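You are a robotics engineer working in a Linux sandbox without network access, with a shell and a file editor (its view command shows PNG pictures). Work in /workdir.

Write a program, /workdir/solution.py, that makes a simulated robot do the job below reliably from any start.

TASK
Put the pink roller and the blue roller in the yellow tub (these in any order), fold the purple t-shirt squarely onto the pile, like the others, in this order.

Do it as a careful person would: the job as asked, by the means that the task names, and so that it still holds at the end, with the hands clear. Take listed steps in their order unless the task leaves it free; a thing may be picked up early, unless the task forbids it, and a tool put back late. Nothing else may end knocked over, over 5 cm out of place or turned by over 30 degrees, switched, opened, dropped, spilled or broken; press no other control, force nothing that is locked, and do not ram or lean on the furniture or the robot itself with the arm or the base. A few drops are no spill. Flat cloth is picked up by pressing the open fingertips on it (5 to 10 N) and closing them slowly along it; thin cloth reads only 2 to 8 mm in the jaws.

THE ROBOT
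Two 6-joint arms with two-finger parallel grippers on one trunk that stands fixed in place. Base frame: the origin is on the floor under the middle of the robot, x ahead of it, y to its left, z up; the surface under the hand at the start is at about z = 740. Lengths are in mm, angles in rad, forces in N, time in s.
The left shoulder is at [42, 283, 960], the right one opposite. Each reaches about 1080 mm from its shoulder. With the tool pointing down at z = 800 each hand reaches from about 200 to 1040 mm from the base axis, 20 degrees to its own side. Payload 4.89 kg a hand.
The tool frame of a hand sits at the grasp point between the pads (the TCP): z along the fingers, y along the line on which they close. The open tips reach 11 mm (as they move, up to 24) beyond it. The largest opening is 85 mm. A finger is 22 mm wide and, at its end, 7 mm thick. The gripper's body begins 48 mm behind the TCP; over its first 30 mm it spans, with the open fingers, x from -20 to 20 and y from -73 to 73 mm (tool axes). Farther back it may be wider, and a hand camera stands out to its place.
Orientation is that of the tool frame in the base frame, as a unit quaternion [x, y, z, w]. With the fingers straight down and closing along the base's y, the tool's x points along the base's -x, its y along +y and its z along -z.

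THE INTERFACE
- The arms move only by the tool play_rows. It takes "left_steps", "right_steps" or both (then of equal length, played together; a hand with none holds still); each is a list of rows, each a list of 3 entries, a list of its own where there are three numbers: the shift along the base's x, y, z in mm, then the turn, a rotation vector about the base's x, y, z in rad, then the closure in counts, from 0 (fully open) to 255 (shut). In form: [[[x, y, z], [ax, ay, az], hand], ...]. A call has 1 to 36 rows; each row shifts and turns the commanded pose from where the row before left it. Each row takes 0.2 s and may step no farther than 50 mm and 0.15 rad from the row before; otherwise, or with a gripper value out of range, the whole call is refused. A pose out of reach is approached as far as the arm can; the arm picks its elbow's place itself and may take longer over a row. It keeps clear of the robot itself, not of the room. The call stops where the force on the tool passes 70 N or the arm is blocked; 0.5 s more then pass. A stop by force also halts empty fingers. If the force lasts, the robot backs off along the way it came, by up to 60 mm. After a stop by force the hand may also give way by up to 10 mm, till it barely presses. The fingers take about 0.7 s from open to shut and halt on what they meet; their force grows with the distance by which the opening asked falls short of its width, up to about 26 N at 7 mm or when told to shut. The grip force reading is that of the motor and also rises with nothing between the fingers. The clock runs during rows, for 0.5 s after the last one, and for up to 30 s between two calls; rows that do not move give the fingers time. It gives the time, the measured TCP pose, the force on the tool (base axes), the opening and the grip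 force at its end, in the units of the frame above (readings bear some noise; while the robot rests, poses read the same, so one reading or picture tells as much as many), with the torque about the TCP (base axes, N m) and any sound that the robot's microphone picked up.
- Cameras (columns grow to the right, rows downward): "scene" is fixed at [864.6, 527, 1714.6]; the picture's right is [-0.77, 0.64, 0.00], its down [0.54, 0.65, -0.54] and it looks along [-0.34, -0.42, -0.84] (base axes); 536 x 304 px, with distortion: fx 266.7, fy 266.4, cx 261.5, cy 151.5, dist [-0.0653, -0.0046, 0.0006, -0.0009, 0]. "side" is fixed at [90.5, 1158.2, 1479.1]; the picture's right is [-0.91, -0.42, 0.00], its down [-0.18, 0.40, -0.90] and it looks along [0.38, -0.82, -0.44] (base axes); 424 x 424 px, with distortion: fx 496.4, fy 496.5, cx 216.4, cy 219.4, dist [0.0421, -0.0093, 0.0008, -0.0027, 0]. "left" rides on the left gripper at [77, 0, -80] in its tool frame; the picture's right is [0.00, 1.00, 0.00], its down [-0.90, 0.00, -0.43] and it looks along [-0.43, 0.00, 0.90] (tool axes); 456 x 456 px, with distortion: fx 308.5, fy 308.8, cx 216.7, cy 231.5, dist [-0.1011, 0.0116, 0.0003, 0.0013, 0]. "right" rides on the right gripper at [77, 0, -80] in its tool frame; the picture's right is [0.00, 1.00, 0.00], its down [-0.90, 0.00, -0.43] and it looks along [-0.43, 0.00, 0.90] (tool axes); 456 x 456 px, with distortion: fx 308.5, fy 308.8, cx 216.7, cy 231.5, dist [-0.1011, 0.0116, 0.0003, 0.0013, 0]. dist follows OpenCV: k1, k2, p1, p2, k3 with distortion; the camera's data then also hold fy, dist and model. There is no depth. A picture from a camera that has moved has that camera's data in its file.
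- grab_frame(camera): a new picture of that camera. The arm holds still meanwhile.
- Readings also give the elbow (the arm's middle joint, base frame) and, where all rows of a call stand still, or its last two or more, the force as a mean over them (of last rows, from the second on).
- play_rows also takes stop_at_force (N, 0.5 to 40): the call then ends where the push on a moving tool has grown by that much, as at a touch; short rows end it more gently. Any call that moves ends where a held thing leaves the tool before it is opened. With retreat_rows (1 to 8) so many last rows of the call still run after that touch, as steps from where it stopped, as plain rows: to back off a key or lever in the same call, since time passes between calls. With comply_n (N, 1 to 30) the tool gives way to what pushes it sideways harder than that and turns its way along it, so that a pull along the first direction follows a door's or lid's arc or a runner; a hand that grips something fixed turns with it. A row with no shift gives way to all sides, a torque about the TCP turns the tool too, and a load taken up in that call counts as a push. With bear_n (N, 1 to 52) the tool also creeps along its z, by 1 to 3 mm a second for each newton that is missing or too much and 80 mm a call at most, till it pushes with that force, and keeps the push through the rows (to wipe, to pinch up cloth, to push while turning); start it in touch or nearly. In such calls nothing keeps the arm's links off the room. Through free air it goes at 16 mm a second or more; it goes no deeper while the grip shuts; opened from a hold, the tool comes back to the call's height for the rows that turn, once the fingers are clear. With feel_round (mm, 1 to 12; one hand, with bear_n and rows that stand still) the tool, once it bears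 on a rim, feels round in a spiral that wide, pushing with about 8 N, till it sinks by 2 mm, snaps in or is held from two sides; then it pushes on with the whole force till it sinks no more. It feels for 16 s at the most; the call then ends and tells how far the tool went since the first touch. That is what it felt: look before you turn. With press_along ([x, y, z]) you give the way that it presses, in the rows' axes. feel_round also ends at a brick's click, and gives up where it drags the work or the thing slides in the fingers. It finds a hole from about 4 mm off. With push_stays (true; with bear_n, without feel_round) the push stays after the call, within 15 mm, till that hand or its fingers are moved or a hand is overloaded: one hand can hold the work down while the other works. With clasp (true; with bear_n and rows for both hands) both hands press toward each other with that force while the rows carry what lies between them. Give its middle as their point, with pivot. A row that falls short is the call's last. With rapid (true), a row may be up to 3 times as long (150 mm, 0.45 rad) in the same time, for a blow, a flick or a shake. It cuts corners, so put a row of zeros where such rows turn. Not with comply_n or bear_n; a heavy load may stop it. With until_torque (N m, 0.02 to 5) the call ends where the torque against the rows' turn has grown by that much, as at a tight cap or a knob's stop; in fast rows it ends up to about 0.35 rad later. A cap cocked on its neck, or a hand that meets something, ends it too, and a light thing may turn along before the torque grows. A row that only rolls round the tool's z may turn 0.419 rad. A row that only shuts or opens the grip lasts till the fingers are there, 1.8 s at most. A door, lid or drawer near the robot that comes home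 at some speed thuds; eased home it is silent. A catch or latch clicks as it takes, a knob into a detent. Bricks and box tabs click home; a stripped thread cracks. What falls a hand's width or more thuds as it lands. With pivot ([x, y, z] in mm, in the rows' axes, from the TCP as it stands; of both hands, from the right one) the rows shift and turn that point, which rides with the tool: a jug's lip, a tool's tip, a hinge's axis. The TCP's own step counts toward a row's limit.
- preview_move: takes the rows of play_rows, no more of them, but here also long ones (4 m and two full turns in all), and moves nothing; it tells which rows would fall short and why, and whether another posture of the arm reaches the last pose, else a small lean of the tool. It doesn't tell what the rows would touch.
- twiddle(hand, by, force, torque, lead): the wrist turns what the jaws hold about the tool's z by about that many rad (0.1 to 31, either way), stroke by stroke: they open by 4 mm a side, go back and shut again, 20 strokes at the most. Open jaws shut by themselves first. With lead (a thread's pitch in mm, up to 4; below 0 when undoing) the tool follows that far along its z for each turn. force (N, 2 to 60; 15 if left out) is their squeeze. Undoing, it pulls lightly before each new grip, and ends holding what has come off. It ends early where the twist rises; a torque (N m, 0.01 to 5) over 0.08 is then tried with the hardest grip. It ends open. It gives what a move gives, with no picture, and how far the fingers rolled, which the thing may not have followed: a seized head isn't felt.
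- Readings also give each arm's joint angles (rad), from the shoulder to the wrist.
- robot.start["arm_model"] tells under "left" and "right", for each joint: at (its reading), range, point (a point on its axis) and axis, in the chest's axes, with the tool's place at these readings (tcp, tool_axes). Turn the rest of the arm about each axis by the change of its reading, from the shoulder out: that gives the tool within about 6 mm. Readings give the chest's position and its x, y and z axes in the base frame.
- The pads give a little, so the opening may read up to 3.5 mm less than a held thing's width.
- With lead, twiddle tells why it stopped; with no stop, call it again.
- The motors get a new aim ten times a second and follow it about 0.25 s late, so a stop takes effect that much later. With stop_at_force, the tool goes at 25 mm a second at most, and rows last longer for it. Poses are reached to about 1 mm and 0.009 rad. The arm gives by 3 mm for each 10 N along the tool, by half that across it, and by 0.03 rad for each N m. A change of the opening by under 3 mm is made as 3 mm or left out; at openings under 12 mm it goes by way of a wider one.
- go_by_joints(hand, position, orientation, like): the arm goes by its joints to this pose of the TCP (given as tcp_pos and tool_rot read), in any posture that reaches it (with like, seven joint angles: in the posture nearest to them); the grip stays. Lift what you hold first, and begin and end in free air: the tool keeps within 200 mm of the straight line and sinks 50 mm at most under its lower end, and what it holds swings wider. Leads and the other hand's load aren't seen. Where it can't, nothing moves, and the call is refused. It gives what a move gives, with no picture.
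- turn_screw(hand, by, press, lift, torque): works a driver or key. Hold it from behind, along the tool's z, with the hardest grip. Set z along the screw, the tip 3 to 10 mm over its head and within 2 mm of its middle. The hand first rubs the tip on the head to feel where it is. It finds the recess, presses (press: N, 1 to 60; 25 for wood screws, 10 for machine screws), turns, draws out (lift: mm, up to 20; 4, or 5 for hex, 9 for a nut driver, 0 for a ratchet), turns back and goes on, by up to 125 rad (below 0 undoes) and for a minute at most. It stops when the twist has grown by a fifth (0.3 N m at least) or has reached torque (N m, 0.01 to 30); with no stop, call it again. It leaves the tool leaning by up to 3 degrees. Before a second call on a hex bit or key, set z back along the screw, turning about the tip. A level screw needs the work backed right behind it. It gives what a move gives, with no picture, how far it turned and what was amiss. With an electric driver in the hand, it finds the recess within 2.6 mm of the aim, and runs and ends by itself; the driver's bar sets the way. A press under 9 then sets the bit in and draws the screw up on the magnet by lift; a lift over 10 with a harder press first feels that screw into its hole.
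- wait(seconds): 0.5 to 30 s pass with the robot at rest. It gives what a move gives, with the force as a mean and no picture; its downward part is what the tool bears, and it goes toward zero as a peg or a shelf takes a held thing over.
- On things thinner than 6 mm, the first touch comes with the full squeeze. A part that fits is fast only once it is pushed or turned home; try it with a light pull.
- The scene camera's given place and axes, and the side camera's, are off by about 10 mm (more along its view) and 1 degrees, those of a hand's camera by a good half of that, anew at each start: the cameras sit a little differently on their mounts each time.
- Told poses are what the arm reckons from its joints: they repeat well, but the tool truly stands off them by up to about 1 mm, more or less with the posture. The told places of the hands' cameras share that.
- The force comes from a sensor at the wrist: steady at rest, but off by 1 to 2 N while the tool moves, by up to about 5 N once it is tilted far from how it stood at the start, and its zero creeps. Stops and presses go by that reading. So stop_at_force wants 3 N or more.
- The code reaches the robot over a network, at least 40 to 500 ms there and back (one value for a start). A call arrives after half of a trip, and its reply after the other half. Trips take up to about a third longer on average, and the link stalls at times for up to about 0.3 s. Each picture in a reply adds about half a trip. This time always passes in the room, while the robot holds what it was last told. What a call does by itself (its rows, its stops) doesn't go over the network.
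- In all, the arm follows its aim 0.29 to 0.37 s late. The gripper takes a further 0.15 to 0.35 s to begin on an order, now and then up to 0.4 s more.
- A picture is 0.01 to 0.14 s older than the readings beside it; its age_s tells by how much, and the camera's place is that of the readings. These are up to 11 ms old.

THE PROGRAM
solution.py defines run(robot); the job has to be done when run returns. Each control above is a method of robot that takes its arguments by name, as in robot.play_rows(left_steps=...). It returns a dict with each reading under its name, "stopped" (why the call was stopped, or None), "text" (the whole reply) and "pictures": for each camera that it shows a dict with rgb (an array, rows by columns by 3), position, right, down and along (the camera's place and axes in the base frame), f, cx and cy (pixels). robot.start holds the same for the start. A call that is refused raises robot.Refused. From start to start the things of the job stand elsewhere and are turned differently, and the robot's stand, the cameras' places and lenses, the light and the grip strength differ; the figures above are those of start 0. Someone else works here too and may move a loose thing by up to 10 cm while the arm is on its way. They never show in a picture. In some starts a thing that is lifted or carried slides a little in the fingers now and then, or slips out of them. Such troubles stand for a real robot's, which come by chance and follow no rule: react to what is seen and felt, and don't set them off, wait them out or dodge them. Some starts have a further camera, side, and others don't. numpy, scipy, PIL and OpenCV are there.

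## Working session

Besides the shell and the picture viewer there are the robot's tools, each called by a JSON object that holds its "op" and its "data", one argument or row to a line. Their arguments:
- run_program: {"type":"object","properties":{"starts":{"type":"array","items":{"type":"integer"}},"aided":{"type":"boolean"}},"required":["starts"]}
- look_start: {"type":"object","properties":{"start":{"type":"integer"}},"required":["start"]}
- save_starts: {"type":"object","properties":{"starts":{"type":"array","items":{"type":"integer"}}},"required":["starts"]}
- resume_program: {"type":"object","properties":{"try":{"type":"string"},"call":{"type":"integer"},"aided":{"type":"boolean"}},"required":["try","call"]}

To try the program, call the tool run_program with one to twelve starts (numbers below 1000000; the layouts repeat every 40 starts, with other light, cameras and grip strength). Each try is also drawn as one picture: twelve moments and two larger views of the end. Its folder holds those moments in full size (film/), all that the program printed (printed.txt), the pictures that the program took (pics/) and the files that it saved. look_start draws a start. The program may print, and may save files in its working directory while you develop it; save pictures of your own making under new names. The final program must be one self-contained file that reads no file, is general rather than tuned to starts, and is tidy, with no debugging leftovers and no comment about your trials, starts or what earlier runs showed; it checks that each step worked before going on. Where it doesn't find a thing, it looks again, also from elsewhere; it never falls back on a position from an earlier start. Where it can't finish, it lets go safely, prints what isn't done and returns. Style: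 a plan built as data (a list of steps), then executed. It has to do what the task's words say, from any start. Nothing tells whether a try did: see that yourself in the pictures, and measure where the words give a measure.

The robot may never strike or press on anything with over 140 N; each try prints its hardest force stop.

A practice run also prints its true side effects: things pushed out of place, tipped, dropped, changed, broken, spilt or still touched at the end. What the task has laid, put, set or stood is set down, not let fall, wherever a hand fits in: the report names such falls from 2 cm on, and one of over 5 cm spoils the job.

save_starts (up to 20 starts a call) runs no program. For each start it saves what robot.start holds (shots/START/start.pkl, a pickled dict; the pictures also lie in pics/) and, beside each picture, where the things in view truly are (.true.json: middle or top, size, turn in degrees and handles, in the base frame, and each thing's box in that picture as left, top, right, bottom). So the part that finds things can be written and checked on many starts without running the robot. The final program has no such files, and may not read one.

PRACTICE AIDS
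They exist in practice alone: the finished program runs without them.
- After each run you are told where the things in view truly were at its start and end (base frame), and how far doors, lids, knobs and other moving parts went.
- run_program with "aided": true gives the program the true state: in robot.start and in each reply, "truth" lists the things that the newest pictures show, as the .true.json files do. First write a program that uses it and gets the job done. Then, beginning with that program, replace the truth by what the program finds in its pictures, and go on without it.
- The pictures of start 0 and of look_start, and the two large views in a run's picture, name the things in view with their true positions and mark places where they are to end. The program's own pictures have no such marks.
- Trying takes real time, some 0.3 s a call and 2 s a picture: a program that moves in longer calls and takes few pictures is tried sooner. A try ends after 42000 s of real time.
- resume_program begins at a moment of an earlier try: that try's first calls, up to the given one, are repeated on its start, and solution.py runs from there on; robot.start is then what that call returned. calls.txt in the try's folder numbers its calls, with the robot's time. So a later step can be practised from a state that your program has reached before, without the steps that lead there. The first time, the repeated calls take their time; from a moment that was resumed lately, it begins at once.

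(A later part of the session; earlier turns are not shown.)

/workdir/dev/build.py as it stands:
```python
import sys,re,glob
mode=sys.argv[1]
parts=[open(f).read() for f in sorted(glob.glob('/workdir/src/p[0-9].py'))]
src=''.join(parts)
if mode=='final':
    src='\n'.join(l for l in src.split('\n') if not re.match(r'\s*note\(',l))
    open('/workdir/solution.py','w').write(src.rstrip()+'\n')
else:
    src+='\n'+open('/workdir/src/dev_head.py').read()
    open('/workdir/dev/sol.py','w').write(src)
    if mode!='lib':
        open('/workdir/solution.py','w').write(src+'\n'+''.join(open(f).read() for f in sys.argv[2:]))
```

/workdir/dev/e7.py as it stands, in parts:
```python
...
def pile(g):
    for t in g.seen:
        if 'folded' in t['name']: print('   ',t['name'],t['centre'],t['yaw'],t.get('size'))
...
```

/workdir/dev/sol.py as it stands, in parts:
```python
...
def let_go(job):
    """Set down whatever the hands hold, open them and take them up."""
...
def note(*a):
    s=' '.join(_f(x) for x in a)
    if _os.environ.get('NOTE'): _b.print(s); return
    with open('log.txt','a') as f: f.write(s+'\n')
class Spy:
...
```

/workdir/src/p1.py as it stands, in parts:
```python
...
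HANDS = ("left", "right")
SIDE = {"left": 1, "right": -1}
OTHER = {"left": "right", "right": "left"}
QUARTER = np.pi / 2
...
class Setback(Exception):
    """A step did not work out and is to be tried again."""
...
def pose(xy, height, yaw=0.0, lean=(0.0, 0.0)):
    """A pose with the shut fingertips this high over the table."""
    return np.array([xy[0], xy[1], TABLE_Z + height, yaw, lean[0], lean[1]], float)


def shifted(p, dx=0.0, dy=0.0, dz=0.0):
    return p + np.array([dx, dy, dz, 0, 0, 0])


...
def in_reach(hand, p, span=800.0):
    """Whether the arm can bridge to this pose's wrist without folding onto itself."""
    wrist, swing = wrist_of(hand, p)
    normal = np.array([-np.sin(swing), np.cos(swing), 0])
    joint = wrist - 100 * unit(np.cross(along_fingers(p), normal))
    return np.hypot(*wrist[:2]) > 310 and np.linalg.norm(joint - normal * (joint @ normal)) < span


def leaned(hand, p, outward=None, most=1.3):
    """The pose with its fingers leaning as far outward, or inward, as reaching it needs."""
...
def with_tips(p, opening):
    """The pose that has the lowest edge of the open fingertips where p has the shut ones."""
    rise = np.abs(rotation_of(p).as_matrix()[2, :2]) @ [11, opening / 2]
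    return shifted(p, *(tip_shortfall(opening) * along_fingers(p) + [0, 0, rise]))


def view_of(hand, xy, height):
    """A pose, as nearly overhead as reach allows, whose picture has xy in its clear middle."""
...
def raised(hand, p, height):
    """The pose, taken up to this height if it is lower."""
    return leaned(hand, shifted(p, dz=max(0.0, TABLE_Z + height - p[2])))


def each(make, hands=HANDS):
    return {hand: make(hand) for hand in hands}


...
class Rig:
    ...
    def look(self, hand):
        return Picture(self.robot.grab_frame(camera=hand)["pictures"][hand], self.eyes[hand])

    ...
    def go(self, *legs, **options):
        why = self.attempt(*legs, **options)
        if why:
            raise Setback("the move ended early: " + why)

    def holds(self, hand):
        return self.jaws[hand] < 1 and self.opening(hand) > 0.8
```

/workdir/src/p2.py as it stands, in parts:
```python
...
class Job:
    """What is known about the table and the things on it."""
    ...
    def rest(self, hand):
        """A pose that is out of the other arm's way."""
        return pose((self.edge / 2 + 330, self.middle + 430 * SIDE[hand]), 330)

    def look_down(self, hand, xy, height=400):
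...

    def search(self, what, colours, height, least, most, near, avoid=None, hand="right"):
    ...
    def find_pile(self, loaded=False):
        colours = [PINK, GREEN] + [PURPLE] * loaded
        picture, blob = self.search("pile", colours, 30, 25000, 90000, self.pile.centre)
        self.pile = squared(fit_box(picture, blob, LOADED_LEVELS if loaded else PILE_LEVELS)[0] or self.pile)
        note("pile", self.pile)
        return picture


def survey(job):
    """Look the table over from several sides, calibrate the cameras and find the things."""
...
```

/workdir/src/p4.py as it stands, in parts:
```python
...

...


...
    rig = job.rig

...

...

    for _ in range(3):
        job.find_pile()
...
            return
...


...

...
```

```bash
    down = turned((second - first)[fits] / chord[:, None], QUARTER)
    frames = Frame(origin[:, None], down[:, None])
    neck = mirrored(NECK)
    wider = (chord[:, None, None] / 2 - 57) * np.clip(neck[:, :1] / 57, -1, 1) * [1, 0]
    miss = cloth.inside(place(frames, neck + wider)) / np.tile(NECK_PLAY, 2)
    bare = np.maximum(0, 10 - cloth.inside(place(frames, mirrored(CHEST)))) / 10
    cost = np.minimum(miss ** 2, 9).mean(1) + np.minimum(bare, 2).mean(1)
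    best = np.argmin(cost)
    note("collar", origin[best], down[best], cost[best], "area", cloth.area)
    return Frame(origin[best], down[best]) if cost[best] < 1.9 else None


def covered(cloth, frame, half, top, bottom):
    """The share of this part of the frame that has cloth on it."""
    uv = np.stack(np.meshgrid(np.arange(-half, half + 1, 5), np.arange(top, bottom + 1, 5)), -1)
    return float((cloth.inside(place(frame, uv)) > 0).mean())


def lie_of(cloth, collar):
    """Frame and length of a shirt that lies open, and its flaw: below 1 it is fit for folding."""
    uv = on_shirt(collar, cloth.points)
    lower = uv[:, 1] > 330
    if not lower.any():
        return collar, 0.0, np.inf
    ends = [cloth.points[lower][np.argmax(uv[lower] @ [side, 1])] for side in (1, -1)]
    axis, hem = np.mean(ends, axis=0) - collar.origin, ends[0] - ends[1]
    frame, length = Frame(collar.origin, unit(axis)), np.linalg.norm(axis)
    uv = on_shirt(frame, cloth.points)
    flaws = [(SHIRT_LENGTH - length) / 22,
             (SHIRT_WIDTH - np.linalg.norm(hem)) / 28,
             abs(unit(hem) @ frame.down) / 0.09,
             abs(turned(collar.down, QUARTER) @ frame.down) / 0.15,
             (1 - covered(cloth, frame, 150, 60, length - 15)) / 0.025,
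             (SHIRT_WIDTH / 2 + 90 - min(uv[:, 0].max(), -uv[:, 0].min())) / 70]
    note("lie", frame, length, np.array(flaws), "motif", cloth.motif.sum() * CELL ** 2)
    return frame, length, max(flaws)


def shoulder_points(cloth, collar, widest):
    """Points just inside both shoulders, as far apart as they lie in the open."""
    uv = on_shirt(collar, cloth.points)
    for across in range(widest, 80, -15):
        tops = [uv[(abs(uv[:, 0] - side * across) < 3) & (uv[:, 1] < 120), 1] for side in (1, -1)]
        if all(len(top) and abs(top.min() - across / 3.8) < 18 for top in tops):
            points = [place(collar, (side * across, top.min() + 10)) for side, top in zip((1, -1), tops)]
            if all(cloth.inside(point + 20 * collar.down) > 12 for point in points):
                return dict(zip(HANDS, sorted(points, key=lambda p: -p[1])))
    return None


def free_corner(job, cloth, farthest):
    """A point to take the shirt by: its most pointed corner, or the one farthest from the robot."""
    hull = cv2.convexHull(cloth.points.astype(np.float32))[:, 0].astype(float)
    hull = hull[(outside(job.tub, hull) > 20) & (outside(job.basket, hull) > 20) & (hull[:, 0] > job.edge - 10)]
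    if not len(hull):
        raise Spoilt("no corner of the shirt lies free")
    bulk = np.array([(np.linalg.norm(cloth.points - p, axis=1) < 60).mean() * cloth.area for p in hull])
    return hull[np.argmin(bulk - (25 * hull[:, 0] if farthest else 0))]


def pinch_corner(job, hand, cloth, corner, other_rests=True):
    inward = cloth.inward(corner)
    point = corner + 20 * inward
    point[0] = max(point[0], job.edge + 24)
    note("corner", hand, corner, inward)
    pinch(job, {hand: pinch_pose(hand, point, inward, -0.2 * SIDE[hand])}, other_rests=other_rests)


def trail(job, hand, length, height):
    """Let the shirt hang from one hand and draw it out, so that its lowest corner lies alone."""
    rig = job.rig
    tail = np.array([job.edge + 220 + 60 * SIDE[hand], job.middle - 180 * SIDE[hand]])
    end = tail + unit([-0.3 * SIDE[hand], SIDE[hand]]) * (length + 40 - height)
    now, yaw = rig.aim[hand], -0.3 * SIDE[hand]
    rig.go({hand: leaned(hand, shifted(now, dz=0.45 * length)), OTHER[hand]: job.rest(OTHER[hand])},
           {hand: leaned(hand, pose((now[:2] + tail) / 2, length + 30, yaw))},
           {hand: leaned(hand, pose(tail, length + 15, yaw)), "step": 36},
           {hand: leaned(hand, pose(end, height, yaw)), "step": 40})
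    check_hold(rig, [hand])
    return tail, end


def catch_tail(job, hand, tail, head, other_rests):
    """Pinch the corner of the drawn-out shirt that lies farthest from its head."""
    cloth = cloth_in(job, [job.look_down(hand, tail + 20 * unit(tail - head))])
    points = cloth.points[(cloth.points - head) @ unit(tail - head) > (0 if other_rests else 190)]
    if not len(points):
        raise Setback("the shirt has no tail")
    pinch_corner(job, hand, cloth, points[np.argmax(np.linalg.norm(points - head, axis=1))], other_rests)


def lay(job, near, span, drop=440):
    """Hang the shirt taut between both hands and lay it out toward the robot."""
    rig = job.rig
    between = rig.aim["left"][:3] - rig.aim["right"][:3]
    yaw = each(lambda h: rig.aim[h][3] - angle_of(between) + QUARTER)

    def both(ahead, width, height, lean=0.0):
        return each(lambda h: leaned(h, pose((job.edge + ahead, job.middle + SIDE[h] * width / 2), height, yaw[h], (lean, 0))))

    width = min(np.linalg.norm(between), span) - 15
    rig.go(each(lambda h: leaned(h, shifted(rig.aim[h], dz=60))), both(340, width, drop + 40, 0.2))
    check_hold(rig, HANDS)
    taut = rig.attempt(each(lambda h: shifted(rig.aim[h], dy=SIDE[h] * (span + 15 - width) / 2)), stop_at_force=3)
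    check_hold(rig, HANDS)
    width = rig.aim["left"][1] - rig.aim["right"][1] - (5 if taut else 0)
    note("width", width, bool(taut))
    path = [{**both(near + (drop + 10) * f, width, 11 + (drop - 3) * f, 0.3 * f), "step": 40} for f in (1, 0.66, 0.33, 0)]
    rig.go(*path)
    check_hold(rig, HANDS)
    rig.go({"jaws": each(lambda h: 40)}, each(lambda h: leaned(h, shifted(rig.aim[h], dx=-20, dz=60))))


def open_from_corner(job, hand):
    """With one corner in this hand, take the opposite one too and lay the shirt out between them."""
    catch_tail(job, OTHER[hand], *trail(job, hand, SHIRT_DIAGONAL, 160), other_rests=False)
    lay(job, 50, SHIRT_DIAGONAL + 10)


def choose_middle(job):
    """The shirt is worked on between the tub and the basket, as near the robot's middle as may be."""
    low = corners(job.tub)[:, 1].max() + 300
    high = corners(job.basket)[:, 1].min() - 215
    job.middle = float(np.clip(0, low, high)) if low < high else (low + high) / 2
    note("middle", job.middle, low, high)


def grab_heap(job, heap):
    """Take a handful of the crumpled shirt with the left hand."""
    rig = job.rig
    spot = pinch_pose("left", heap, np.array([0, 1.0]))
    if spot is not None and outside(job.basket, heap) < -60:
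        rig.go({"left": raised("left", spot, 130), "right": job.rest("right")}, {"left": shifted(spot, dz=22), "step": 30})
        rig.go({"jaws": {"left": 0}})
        if rig.holds("left"):
            return
    pinch(job, {"left": spot}, 60)


def take_out(job):
    """Bring the crumpled shirt to the free part of the table and open it out a first time."""
    rig = job.rig
    heap = job.find_heap(job.basket.centre if job.frame is None else (job.edge + 280, job.middle))
    choose_middle(job)
    grab_heap(job, heap)
    if np.linalg.norm(job.pile.centre - job.pile_home.centre) > 45:
        aside = np.array([job.edge + 110, job.middle + 150])
        rig.go({"left": leaned("left", shifted(rig.aim["left"], dz=400))}, {"left": leaned("left", pose(aside, 400))},
               {"left": leaned("left", pose(aside, 70))})
        let_go(job)
        return_pile(job, loaded=False)
        grab_heap(job, job.find_heap(aside))
    tail, head = trail(job, "left", 370, 70)
    rig.go({"jaws": {"left": 60}})
    catch_tail(job, "left", tail, head, other_rests=True)
    open_from_corner(job, "left")


def spread_out(job):
    """Go on until the shirt lies flat on its front, with its collar toward the robot."""
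    shoulder_lays = blind_tries = 0
    for _ in range(14):
        cloth = look_at_shirt(job)
        if outside(job.basket, cloth.points.mean(0)) < 0:
            raise Spoilt("the shirt lies in the basket")
        collar = find_collar(cloth)
        points = collar and shoulder_points(cloth, collar, (140, 140, 110)[shoulder_lays % 3])
        if not points or shoulder_lays > 4:
            corner = free_corner(job, cloth, (cloth.area > 78000) != (blind_tries % 3 == 2))
            hand = "left" if corner[1] > (cloth.points[:, 1].min() + cloth.points[:, 1].max()) / 2 else "right"
            pinch_corner(job, hand, cloth, corner)
            open_from_corner(job, hand)
            shoulder_lays, blind_tries = 0, blind_tries + 1
            continue
        frame, length, flaw = lie_of(cloth, collar)
        collar_near = collar.down[0] > 0.9
        if collar_near and cloth.motif.sum() * CELL ** 2 > 500:
            # It lies on its back: the hands have to change sides.
            hand = "right" if job.middle < 0 else "left"
            pinch(job, {hand: pinch_pose(hand, points[OTHER[hand]], collar.down)})
            open_from_corner(job, hand)
            shoulder_lays = 0
            continue
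        in_place = frame.down[0] > 0.985 and abs(place(frame, (0, length / 2))[1] - job.middle) < 30 \\
            and -25 < frame.origin[0] - job.edge < 50
        if in_place and flaw < 1 + 0.25 * max(0, shoulder_lays - 1):
            job.frame, job.length = frame, length
            return
        pinch_pair(job, points, collar.down)
        lay(job, float(np.interp(job.edge, [450, 550], [62, 40])), np.linalg.norm(points["left"] - points["right"]) + 25)
        shoulder_lays += 1
    raise Setback("the shirt does not come to lie flat")


'''
open('src/p3.py','w').write(s)
E
cat > src/p4.py <<'E'
# ---------------------------------------------------------------- folding

HALF_WIDTH = 107        # of a folded shirt
FOLDED_LENGTH = 232


def release_pose(hand, xy, height, yaw, way, tilt):
    """The pose at the end of a fold: the fingers point back along it, as far as reach allows."""
    for share in (1, 0.5, 0):
        p = leaned(hand, pose(xy, height, yaw, -share * tilt * way), most=0.9)
        if in_reach(hand, p):
            break
    return p


def arc(starts, ends, rise, rows):
    """Legs that carry the hands over in half an ellipse."""
    legs = []
    for done in np.arange(1, rows + 1) / rows:
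        along = np.repeat([(1 - np.cos(np.pi * done)) / 2, done], 3)
        legs.append(each(lambda h: leaned(h, shifted(starts[h] + (ends[h] - starts[h]) * along,
                                                     dz=rise * np.sin(np.pi * done))), ends))
    return legs


def stroke_off(rig, hands, way, tilt, sweep):
    """Let go at the end of a fold and stroke the pinched end flat."""
    def on(distance, height):
        return each(lambda h: leaned(h, shifted(rig.aim[h], *(distance * way), height)), hands)

    lift = 12.5 * np.sin(tilt)
    check_hold(rig, hands)
    rig.go({**on(0, lift), "jaws": each(lambda h: 25, hands)}, on(sweep, lift + 5), on(sweep + 10, 70))


def fold_in(job, side, edge, inset, slack, height, rise, tilt):
    """Pinch the shirt at a point of its side edge and turn that over the fold line."""
    rig, frame = job.rig, job.frame
    start = place(frame, (side * (edge[0] - inset), edge[1]))
    end = place(frame, (side * (2 * HALF_WIDTH - edge[0] + slack), edge[1]))
    way = unit(end - start)

    def strain(hand):
        return max(np.linalg.norm(p - shoulder(hand)) for p in (start, end + 60 * way))

    hand = "left" if side > 0 else "right"
    if strain(hand) > 1000:
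        hand = min(HANDS, key=strain)
    camera_over = 2.4 * SIDE[hand] if strain(hand) > 1000 else None
    pinch(job, {hand: pinch_pose(hand, start, way, camera_over)})
    ends = {hand: release_pose(hand, end, height, rig.aim[hand][3], way, tilt)}
    note("fold", hand, edge, start, ends[hand])
    rig.go(*arc(rig.aim, ends, rise, 8 if rise > 50 else 6))
    stroke_off(rig, [hand], way, tilt, 30)


def check_lie(job, cloth):
    """The middle of the shirt has to lie as it did when it was spread out."""
    down = on_shirt(job.frame, cloth.points)[:, 1]
    share = covered(cloth, job.frame, HALF_WIDTH - 25, 45, job.length - 25)
    note("check", share, down.min(), down.max() - job.length)
    if share < 0.96 or down.min() < -30 or down.max() > job.length + 35:
        raise Spoilt("the shirt has been pulled askew")


def fold_side(job, side):
    """Fold one side over the back: the sleeve, the hem's corner, then whatever still sticks out."""
    for _ in range(6):
        cloth = look_at_shirt(job)
        check_lie(job, cloth)
        uv = on_shirt(job.frame, cloth.points[cloth.depth[cloth.mask] > CELL]) * [side, 1] + [CELL, 0]
        upper, hem = uv[uv[:, 1] < 215], uv[abs(uv[:, 1] - job.length + 24) < 8]
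        widest = uv[np.argmax(uv[:, 0])]
        note("side", side, upper[:, 0].max(), hem[:, 0].max(), widest)
        if upper[:, 0].max() > HALF_WIDTH + 50:
            tip = upper[upper[:, 0] > upper[:, 0].max() - 24]
            fold_in(job, side, (upper[:, 0].max(), min(tip[:, 1].mean(), 150)), 24, 36, 18, 75, 0.6)
        elif hem[:, 0].max() > HALF_WIDTH + 22:
            fold_in(job, side, (hem[:, 0].max(), job.length - 24), 11, 22, 11, 28, 0.45)
        elif widest[0] > HALF_WIDTH + 20:
            fold_in(job, side, widest, 11, 12, 16, 28, 0.45)
        else:
            return
    raise Spoilt("the side does not stay folded")


def hem_ahead(job, frame, expected):
    """How far down the frame the hem lies, as the hands see it while they hold the collar end."""
    seen = []
    for hand in HANDS:
        picture = job.rig.look(hand)
        for blob in picture.blobs(PURPLE, least=3000)[:1]:
            uv = on_shirt(frame, picture.places(picture.outline(blob), 6))
            seen += [v for u, v in uv if abs(u) < HALF_WIDTH - 20 and abs(v - expected) < 45]
    note("hem", expected, len(seen), np.median(seen) if seen else None)
    return float(np.median(seen)) if len(seen) > 40 else expected


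def fold_in_half(job):
    """Turn the collar end over onto the hem, having drawn the shirt nearer if it lies far off."""
    rig = job.rig
    cloth = look_at_shirt(job)
    check_lie(job, cloth)
    strip = bounding_box(cloth.points)
    note("strip", strip)
    if strip.half[1] > HALF_WIDTH + 22 or strip.half[0] < SHIRT_LENGTH / 2 - 20:
        raise Spoilt("the shirt is not folded to a strip")
    down = job.frame.down
    uv = on_shirt(job.frame, cloth.points)
    middle = np.mean(np.percentile(uv[:, 0], [3, 97]))
    frame = Frame(place(job.frame, (middle, 0)), down)
    hem = float(np.percentile(uv[abs(uv[:, 0] - middle) < HALF_WIDTH - 20, 1], 99.5))

    def both(v, height, lean=0.0):
        return each(lambda h: release_pose(h, place(frame, (82 * SIDE[h], v)), height, rig.aim[h][3], down, lean))

    pinch_pair(job, each(lambda h: place(frame, (82 * SIDE[h], 40))), down, 50)
    draw = place(frame, (0, hem))[0] - max(job.edge + 238, 740)
    if draw > 60:
        hem -= draw
        rig.go({**both(20, 45), "step": 30}, {**both(hem - 383, 130), "step": 30},
               {**both(hem - 270, 135), "step": 35}, both(hem - 150, 112, 0.1))
    else:
        rig.go(*arc(rig.aim, both(hem - 34, 20, 0.2), 110, 12)[:7], both(hem - 150, 112, 0.1))
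    check_hold(rig, HANDS)
    hem = hem_ahead(job, frame, hem)
    rig.go(*[both(hem - back, height, 0.2) for back, height in ((105, 92), (72, 68), (47, 44), (34, 20))])
    stroke_off(rig, HANDS, down, 0.2, 45)
    folded_box(look_at_shirt(job, height=12))


def folded_box(cloth):
    """The box of the folded shirt, if it is square and of the right size."""
    box = squared(bounding_box(cloth.points))
    fill = cloth.area / (4 * box.half.prod())
    note("package", box, fill)
    if abs(2 * box.half[0] - FOLDED_LENGTH - 6) > 24 or abs(box.half[1] - HALF_WIDTH - 2) > 11 or fill < 0.85:
        raise Spoilt("the shirt is not folded squarely")
    return box


# ---------------------------------------------------------------- the pile

def laying_poses(pile, length):
    """The hands' poses above the pile, where the shirt's end touches it, and where it lies."""
    def both(ahead, height):
        return each(lambda h: leaned(h, pose(pile.centre + turned((ahead, 82 * SIDE[h]), pile.yaw), PILE_HEIGHT + height,
                                             pile.yaw - QUARTER * SIDE[h], 0.6 * heading(pile.yaw)), most=0.6))

    far, near = length / 2 - 6, 29 - length / 2
    return both(far, length + 15), both(far, length - 25), both((far + near) / 2, length / 2 - 4), both(near, 16)


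def push_pose(xy, height, yaw, lean):
    """The right hand's pose for pushing with both open fingertips side by side."""
    return with_tips(leaned("right", pose(xy, height, yaw, (0, lean)), np.array([1.0, 0]), 0.3), 85)


def fetch_pile(job):
    """Slide the pile toward the middle until both hands can lay the shirt on it."""
    rig = job.rig
    rig.go({"left": job.rest("left")})
    for _ in range(3):
        job.find_pile()
        pile = job.pile

        def reached(slide):
            poses = laying_poses(pile._replace(centre=pile.centre + [0, slide]), FOLDED_LENGTH + 8)
            return all(in_reach(hand, p[hand], 806) for p in poses for hand in HANDS)

        slide = next((s for s in range(0, 700, 10) if reached(s)), None)
        note("slide", slide)
        if slide == 0:
            return
        if slide is None:
            raise Setback("the pile cannot be reached with both hands")
        x, side = pile.centre[0] + 4, pile.centre[1] - pile.half[1]
        tilt = 0.65 if side - job.wall < 230 else 0.0          # keeps the wrist off the wall
        start = side - 22 - 38 * tilt
        rig.go({"right": push_pose((x, start + 130 * tilt), 160, QUARTER, -tilt)}, {"right": push_pose((x, start), 50, QUARTER, -tilt)})
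        rig.go({"right": push_pose((x, start), 3, QUARTER, -tilt)}, stop_at_force=10)
        end = side + max(slide + 15, 150 * tilt) - 14
        rig.go({"right": push_pose((x, min(end, start + 130)), 3, QUARTER, 0), "step": 22},
               {"right": push_pose((x, end), 3, QUARTER, 0), "step": 28}, {"right": push_pose((x, end - 15), 60, QUARTER, 0)})
        job.pile = pile._replace(centre=np.array([x, end + 14 + pile.half[1]]))
    raise Setback("the pile does not come within reach")


def return_pile(job, loaded=True):
    """Slide the pile back to where it stood."""
    rig = job.rig
    rig.go({"left": job.rest("left")})
    for _ in range(4):
        job.find_pile(loaded)
        centre, half, home = job.pile.centre, job.pile_home.half[1], job.pile_home.centre
        if centre[1] - home[1] < 20:
            break
        path = [np.array([centre[0] + 4, centre[1] + half + 50]), np.array([home[0] + 4, home[1] + half + 17])]
        path = [path[0] + (path[1] - path[0]) * f for f in np.linspace(0, 1, 5)]
        path = [p if in_reach("right", pose(p, 3, 0, (0, -0.2))) else p - [18, 0] for p in path]
        rig.go({"right": raised("right", push_pose(path[0], 3, -QUARTER, -0.2), 130)}, {"right": push_pose(path[0], 40, -QUARTER, -0.2)})
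        rig.go({"right": push_pose(path[0], 3, -QUARTER, -0.2)}, stop_at_force=10)
        rig.go(*[{"right": push_pose(p, 3, -QUARTER, -0.2), "step": 25} for p in path[1:]],
               {"right": push_pose(path[-1] + [0, 20], 50, -QUARTER, -0.2)})
        job.pile = job.pile._replace(centre=home)
    if np.linalg.norm(job.pile.centre - job.pile_home.centre) > 40:
        raise Setback("the pile is not back in its place")


def on_pile(job):
    """The map of the folded shirt if it lies on the pile, else None."""
    job.rig.go({"left": job.rest("left")})
    picture = job.look_down("right", job.pile.centre + [0, 20])
    points = picture.places(picture.mask(PURPLE), PILE_HEIGHT + 12)
    if (outside(job.pile, points) < 0).sum() < 3000:
        return None
    return cloth_in(job, [picture], PILE_HEIGHT + 12)


def lay_on_pile(job):
    """Lift the folded shirt by its fold and lay it on the pile, again if it is off the pile's edges."""
    rig = job.rig
    pile = job.pile._replace(centre=job.pile.centre + [3, 2])
    correction = np.zeros(2)
    cloth = on_pile(job) or look_at_shirt(job, height=12)
    for _ in range(3):
        box = folded_box(cloth)
        frame = Frame(box.centre, heading(box.yaw))
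        uv = on_shirt(frame, cloth.points)
        points = each(lambda h: place(frame, (80 * SIDE[h], uv[abs(uv[:, 0] - 80 * SIDE[h]) < 10, 1].min() + 15)))
        pinch_pair(job, points, frame.down, 50)
        length = 2 * box.half[0]
        above, touch, midway, down = laying_poses(pile._replace(centre=pile.centre + correction), length)
        lifts = [each(lambda h: leaned(h, rig.aim[h] + [ahead, 0, up, 0, lean, 0]))
                 for ahead, up, lean in ((20, 55, 0), (80, 170, 0.15), (110, above[HANDS[0]][2] - rig.aim["left"][2], 0.3))]
        rig.go(*lifts, {**above, "step": 30}, {**above, "rows": 2})
        check_hold(rig, HANDS)
        rig.go({**touch, "step": 20}, {**midway, "step": 28}, {**down, "step": 28})
        check_hold(rig, HANDS)
        rig.go({**each(lambda h: shifted(down[h], dz=8)), "jaws": each(lambda h: 30)},
               each(lambda h: shifted(down[h], dx=-40, dz=18)), each(lambda h: leaned(h, shifted(down[h], dx=-50, dz=100))))
        cloth = on_pile(job)
        if cloth is None:
            raise Spoilt("the shirt is not on the pile")
        box = folded_box(cloth)
        off = np.abs(turned(corners(box) - corners(pile._replace(half=box.half)), -pile.yaw)).max()
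        note("on pile", box.centre - pile.centre, box.yaw - pile.yaw, off)
        if off < 14:
            return
        correction -= np.clip(0.6 * (box.centre - pile.centre), -12, 12)
    if off > 22:
        raise Setback("the shirt does not lie squarely on the pile")


def check_all(job):
    """See that the rollers are still in the tub, and take the hands clear."""
    for colour in (PINK, BLUE):
        put_roller(job, colour)
    job.rig.go(each(job.rest))


# ---------------------------------------------------------------- the plan

Step = namedtuple("Step", "name action arguments if_spoilt")
TAKE_OUT, SPREAD_OUT = "take the t-shirt out", "spread the t-shirt out"
PLAN = [
    Step("look the table over", survey, (), None),
    Step("put the pink roller in the tub", put_roller, (PINK,), None),
    Step("put the blue roller in the tub", put_roller, (BLUE,), None),
    Step(TAKE_OUT, take_out, (), TAKE_OUT),
    Step(SPREAD_OUT, spread_out, (), TAKE_OUT),
    Step("fold its right side in", fold_side, (-1,), SPREAD_OUT),
    Step("fold its left side in", fold_side, (1,), SPREAD_OUT),
    Step("fold it in half", fold_in_half, (), SPREAD_OUT),
    Step("slide the pile within reach of both hands", fetch_pile, (), None),
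    Step("lay the t-shirt on the pile", lay_on_pile, (), TAKE_OUT),
    Step("slide the pile back", return_pile, (), None),
    Step("check the rollers and take the hands clear", check_all, (), None),
]
TRIES_A_STEP = 4
TIME_LIMIT = 1800       # s of the robot's time


def execute(job, plan):
    """Work through the plan; gives the steps that are left undone."""
    at = tries = 0
    while at < len(plan) and job.rig.reading["t"] < TIME_LIMIT:
        step = plan[at]
        note("STEP", step.name)
        try:
            step.action(job, *step.arguments)
            at, tries = at + 1, 0
        except (Setback, job.rig.robot.Refused) as trouble:
            print(f"{step.name}: {trouble}")
            note("SETBACK", step.name, trouble)
            let_go(job)
            tries += 1
            if isinstance(trouble, Spoilt) or tries == TRIES_A_STEP:
                if step.if_spoilt is None:
                    break
                at, tries = [s.name for s in plan].index(step.if_spoilt), 0
    return plan[at:]


def run(robot):
    job = Job(robot)
    undone = execute(job, PLAN)
    if undone:
        let_go(job)
        print("Not done: " + "; ".join(step.name for step in undone))
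E
cat > dev/x2.py <<'E'
TIME_LIMIT=560
def dump(job):
    import pickle; pickle.dump({k:v for k,v in job.__dict__.items() if k in('edge','middle','wall')}|{h:(job.rig.eyes[h].offset,job.rig.eyes[h].wood) for h in HANDS},open('job.pkl','wb'))
class Late(Exception): pass
def run(robot):
    import traceback
    robot=Spy(robot); job=Job(robot); look=job.rig.look
    def timed(h):
        if job.rig.reading['t']>TIME_LIMIT: raise Late()
        return look(h)
    job.rig.look=timed
    def wrap(st):
        def act(job,*a):
            note('JOB',robot.n,repr({k:[np.asarray(x).tolist() for x in v] if isinstance(v,tuple) else v for k,v in job.__dict__.items() if k not in('rig','rollers')}).replace('np.float64',''))
            if job.edge: dump(job)
            st.action(job,*a)
        return st._replace(action=act)
    try: note('UNDONE',[s.name for s in execute(job,[wrap(s) for s in PLAN])]); robot.side()
    except Exception: note('CRASH',traceback.format_exc())
    dump(job)
E
python3 dev/build.py lib; cat > /tmp/t6.py <<'E'
exec(open('dev/off.py').read())
for px,py in ((578,-481),(578,-581),(678,-481),(778,-481),(828,-431),(878,-481),(928,-531)):
    pile=Box(np.array([px-4.,py-3]),0.,np.array([113,102.]))
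    t=time.time()
    s=next((s for s in range(0,700,10) if all(in_reach(h,p[h],806) for p in laying_poses(pile._replace(centre=pile.centre+[0,s]),240) for h in HANDS)),None)
    note(px,py,'->',py+s if s is not None else None,time.time()-t,laying_poses(pile._replace(centre=pile.centre+[0,s]),240)[0]['left'], push_pose((px-18,py+s+165),3,-QUARTER,-.2),in_reach('right',push_pose((px-18,py+s+165),3,-QUARTER,-.2)))
for xe,mid in ((400,0),(450,0),(500,-59),(550,0),(550,-118)):
  for side in (1,-1):
    x=xe+np.interp(xe,[450,550],[62,40])-47+451; start=np.array([x,mid+side*159]); end=np.array([x,mid+side*66]); way=unit(end-start)
    strain=lambda hand:max(np.linalg.norm(p - shoulder(hand)) for p in (start, end + 60 * way))
    hand='left' if side>0 else 'right'
    if strain(hand)>1000: hand=min(HANDS,key=strain)
    p=pinch_pose(hand,start,way,2.4*SIDE[hand] if strain(hand)>1000 else None); e=release_pose(hand,end,11,p[3],way,.45)
    note(xe,mid,side,hand,strain(hand),p,e,in_reach(hand,e),in_reach(hand,leaned(hand,shifted(e,*(40*way),70))),in_reach(hand,raised(hand,p,110)))
for xe,mid in ((550,0),(550,-118),(500,-59)):
    for w,near in ((290,40),(540,50)):
        P=each(lambda h:leaned(h,pose((xe+near+450,mid+SIDE[h]*w/2),448,0,(.3,0)))); note(xe,mid,w,P,[in_reach(h,P[h]) for h in HANDS])
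E
python3 /tmp/t6.py
```

```text
578 -481 -> -481 0.00462 [688 -402 1036 -1.57 0.873 -0.358] [560 -319 732 -1.57 0 -0.2] True
578 -581 -> -511 0.0462 [688 -432 1036 -1.57 0.956 -0.483] [560 -349 732 -1.57 0 -0.2] True
678 -481 -> -441 0.0244 [788 -362 1036 -1.57 1.01 -0.439] [660 -279 732 -1.57 0 -0.2] True
778 -481 -> -341 0.0807 [888 -262 1036 -1.57 1.06 -0.381] [760 -179 732 -1.57 0 -0.2] True
828 -431 -> -281 0.0828 [938 -202 1036 -1.57 1.09 -0.347] [810 -119 732 -1.57 0 -0.2] True
878 -481 -> -211 0.164 [988 -132 1036 -1.57 1.12 -0.307] [860 -49 732 -1.57 0 -0.2] True
928 -531 -> -131 0.247 [1038 -52 1036 -1.57 1.14 -0.261] [914 31 745 -1.57 0.3 -0.2] False
400 0 1 left 906 [866 159 740 -8.88e-16 0 0] [866 66 751 -8.88e-16 0.0916 0.41] True True True
400 0 -1 right 906 [866 -159 740 -8.88e-16 0 0] [866 -66 751 -8.88e-16 0.0916 -0.41] True True True
450 0 1 left 951 [916 159 740 -8.88e-16 0 0] [916 66 751 -8.88e-16 0.254 0.345] True True True
450 0 -1 right 951 [916 -159 740 -8.88e-16 0 0] [916 -66 751 -8.88e-16 0.254 -0.345] True True True
500 -59 1 left 1012 [955 100 740 2.84 0.167 -0.0517] [955 7 751 2.84 0.499 0.22] True True True
500 -59 -1 right 963 [955 -218 740 -8.88e-16 0.05 -4.44e-17] [955 -125 751 -8.88e-16 0.309 -0.348] True True True
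550 0 1 left 1022 [994 159 740 2.84 0.239 -0.0739] [994 66 751 2.84 0.561 0.237] True True True
550 0 -1 right 1022 [994 -159 740 -2.84 0.239 0.0739] [994 -66 751 -2.84 0.561 -0.237] True True True
550 -118 1 right 1042 [994 41 740 -3.14 0.8 -6.13e-16] [994 -52 751 -3.14 0.256 0.551] True True True
550 -118 -1 right 980 [994 -277 740 -8.88e-16 0.15 -1.33e-16] [994 -184 751 -8.88e-16 0.364 -0.358] True True True
550 0 290 {left:[1040 145 1188 0 0.902 -0.169] right:[1040 -145 1188 0 0.902 0.169]} (True True)
550 0 540 {left:[1050 270 1188 0 0.844 -0.0824] right:[1050 -270 1188 0 0.844 0.0824]} (True True)
550 -118 290 {left:[1040 27 1188 0 1.14 -0.335] right:[1040 -263 1188 0 0.794 0.0791]} (True True)
550 -118 540 {left:[1050 152 1188 0 0.952 -0.176] right:[1050 -388 1188 0 0.8 0.0162]} (True True)
500 -59 290 {left:[990 86 1188 0 0.771 -0.169] right:[990 -204 1188 0 0.665 0.0848]} (True True)
500 -59 540 {left:[1000 211 1188 0 0.69 -0.0868] right:[1000 -329 1188 0 0.623 0.0313]} (True True)
```

```bash
cd /workdir; python3 - <<'E'
s=open('src/p4.py').read()
a=s.index('def push_pose('); b=s.index('def on_pile(')
s=s[:a]+'''def push_pose(hand, xy, height, yaw, lean):
    """A pose for pushing along y with both open fingertips side by side."""
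    outward, most = (np.array([1.0, 0]), 0.15) if hand == "right" else (np.array([0, -1.0]), 0.65)
    return with_tips(leaned(hand, pose(xy, height, yaw, (0, lean)), outward, most), 85)


def fetch_pile(job):
    """Slide the pile toward the middle until both hands can lay the shirt on it."""
    rig = job.rig

    def reached(slide):
        poses = laying_poses(job.pile._replace(centre=job.pile.centre + [0, slide]), FOLDED_LENGTH + 8)
        return all(in_reach(hand, p[hand], 806) for p in poses for hand in HANDS)

    def tips(y, height, tilt=0.0):
        return {"right": push_pose("right", (job.pile.centre[0] + 4, y), height, QUARTER, -tilt)}

    for _ in range(3):
        job.find_pile()
        slide = next((s for s in range(0, 700, 10) if reached(s)), None)
        note("slide", slide)
        if slide == 0:
            return
        if slide is None:
            raise Setback("the pile cannot be reached with both hands")
        side = job.pile.centre[1] - job.pile.half[1]
        tilt = 0.65 if side - job.wall < 230 else 0.0          # keeps the wrist off the wall
        start, end = side - 26 - 32 * tilt, side - 14 + max(slide + 15, 150 * tilt)
        rig.go(tips(start + 130 * tilt, 160, tilt), tips(start, 50, tilt))
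        rig.go(tips(start, 3, tilt), stop_at_force=10)
        rig.go({**tips(min(end, start + 130), 3), "step": 22}, {**tips(end, 3), "step": 28}, tips(end - 15, 60))
        job.pile = job.pile._replace(centre=job.pile.centre + [0, end + 14 - side])
    raise Setback("the pile does not come within reach")


def return_pile(job, loaded=True):
    """Slide the pile back to where it stood; the left hand begins if the right cannot get behind it."""
    rig, home = job.rig, job.pile_home

    def tips(hand, centre, gap, height):
        xy = centre + [4, home.half[1] + gap]
        return {hand: push_pose(hand, xy, height, QUARTER * SIDE[hand], -0.2)}

    for _ in range(5):
        job.find_pile(loaded)
        centre = job.pile.centre
        if centre[1] - home.centre[1] < 20:
            break
        hand = "right" if in_reach("right", tips("right", centre, 46, 40)["right"]) else "left"
        goal = home.centre if hand == "right" else centre - [0, 110]
        rig.go({hand: leaned(hand, tips(hand, centre, 46, 130)[hand]), OTHER[hand]: job.rest(OTHER[hand])},
               tips(hand, centre, 46, 50))
        rig.go(tips(hand, centre, 46, 3), stop_at_force=10)
        rig.go(*[{**tips(hand, centre + (goal - centre) * done, 17, 3), "step": 25} for done in (0, 0.25, 0.5, 0.75, 1)],
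               tips(hand, goal, 40, 90))
        job.pile = job.pile._replace(centre=goal)
    if np.linalg.norm(job.pile.centre - home.centre) > 40:
        raise Setback("the pile is not back in its place")


'''+s[b:]
s=s.replace('''    job.rig.go({"left": job.rest("left")})
    picture = job.look_down("right", job.pile.centre + [0, 20])''','''    picture = job.look_down("right", job.pile.centre + [0, 20])''')
open('src/p4.py','w').write(s)
s=open('src/p2.py').read()
s=s.replace('''    def look_down(self, hand, xy, height=400):
        self.rig.go({hand: raised(hand, self.rig.aim[hand], 110)},
                    {hand: view_of(hand, xy, height), "jaws": {hand: 85}})
        return self.rig.look(hand)
''','''    def look_down(self, hand, xy, height=400):
        """A picture from above; the other hand, if it is empty, goes out of the way."""
        rig = self.rig
        goals = {h: view_of(h, xy, height) if h == hand else self.rest(h) for h in HANDS if h == hand or not rig.holds(h)}
        rig.go(each(lambda h: raised(h, rig.aim[h], 110), goals), {**goals, "jaws": {hand: 85}})
        return rig.look(hand)
''')
open('src/p2.py','w').write(s)
E
cat > dev/x3.py <<'E'
def run(robot):
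    import traceback
    robot=Spy(robot); job=Job(robot); rig=job.rig
    def tr():
        for t in robot.truth or []:
            if 'folded' in t['name']: note('   T',t['name'][7:11],t['centre'][:2],t['yaw'])
    try:
        survey(job); tr()
        job.middle=float(np.clip(0,job.pile.centre[1]+490,job.pile.centre[1]+540))
        try: fetch_pile(job)
        except Setback as e: note('SETBACK',e); let_go(job)
        tr()
        try:
            above,touch,midway,down=laying_poses(job.pile,232)
            rig.go(each(lambda h:leaned(h,pose((job.edge+200,job.middle+82*SIDE[h]),280,-QUARTER*SIDE[h],(.3,0)))))
            rig.go(above,touch,midway,down)
            rig.go(each(lambda h: shifted(down[h], dx=-40, dz=18)), each(lambda h: leaned(h, shifted(down[h], dx=-50, dz=100))))
        except Setback as e: note('SETBACK',e); let_go(job)
        return_pile(job,False); tr()
    except Exception: note('CRASH',traceback.format_exc())
E
python3 dev/build.py dev dev/x3.py; timeout 300 python3 dev/mock.py runs/015_start27 2>&1 | cut -c1-200 | grep -v "^#" | tail -22
```

```text
calibrated [0.00519 -0.0429 0.0474 -0.034 -0.00446 -0.0155] 1871
calibrated [-0.011 -0.00619 0.0108 -0.0129 0.0101 0.0305] 720
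pile ([925 -631] 0.0327 [102 106])
edge 542 wall -707 tub ([667 -590] -1.41 [80 56]) rollers {3:[709 -265] 4:[755 -353]} shirt ([897 277] -1.51 [118 90])
pile ([925 -631] 0.0331 [102 106])
slide 490
pile ([930 -631] 0.0296 [107 106])
slide 500
pile ([924 -631] 0.0296 [101 106])
slide 490
SETBACK the pile does not come within reach
pile ([924 -631] 0.0296 [101 106])
```

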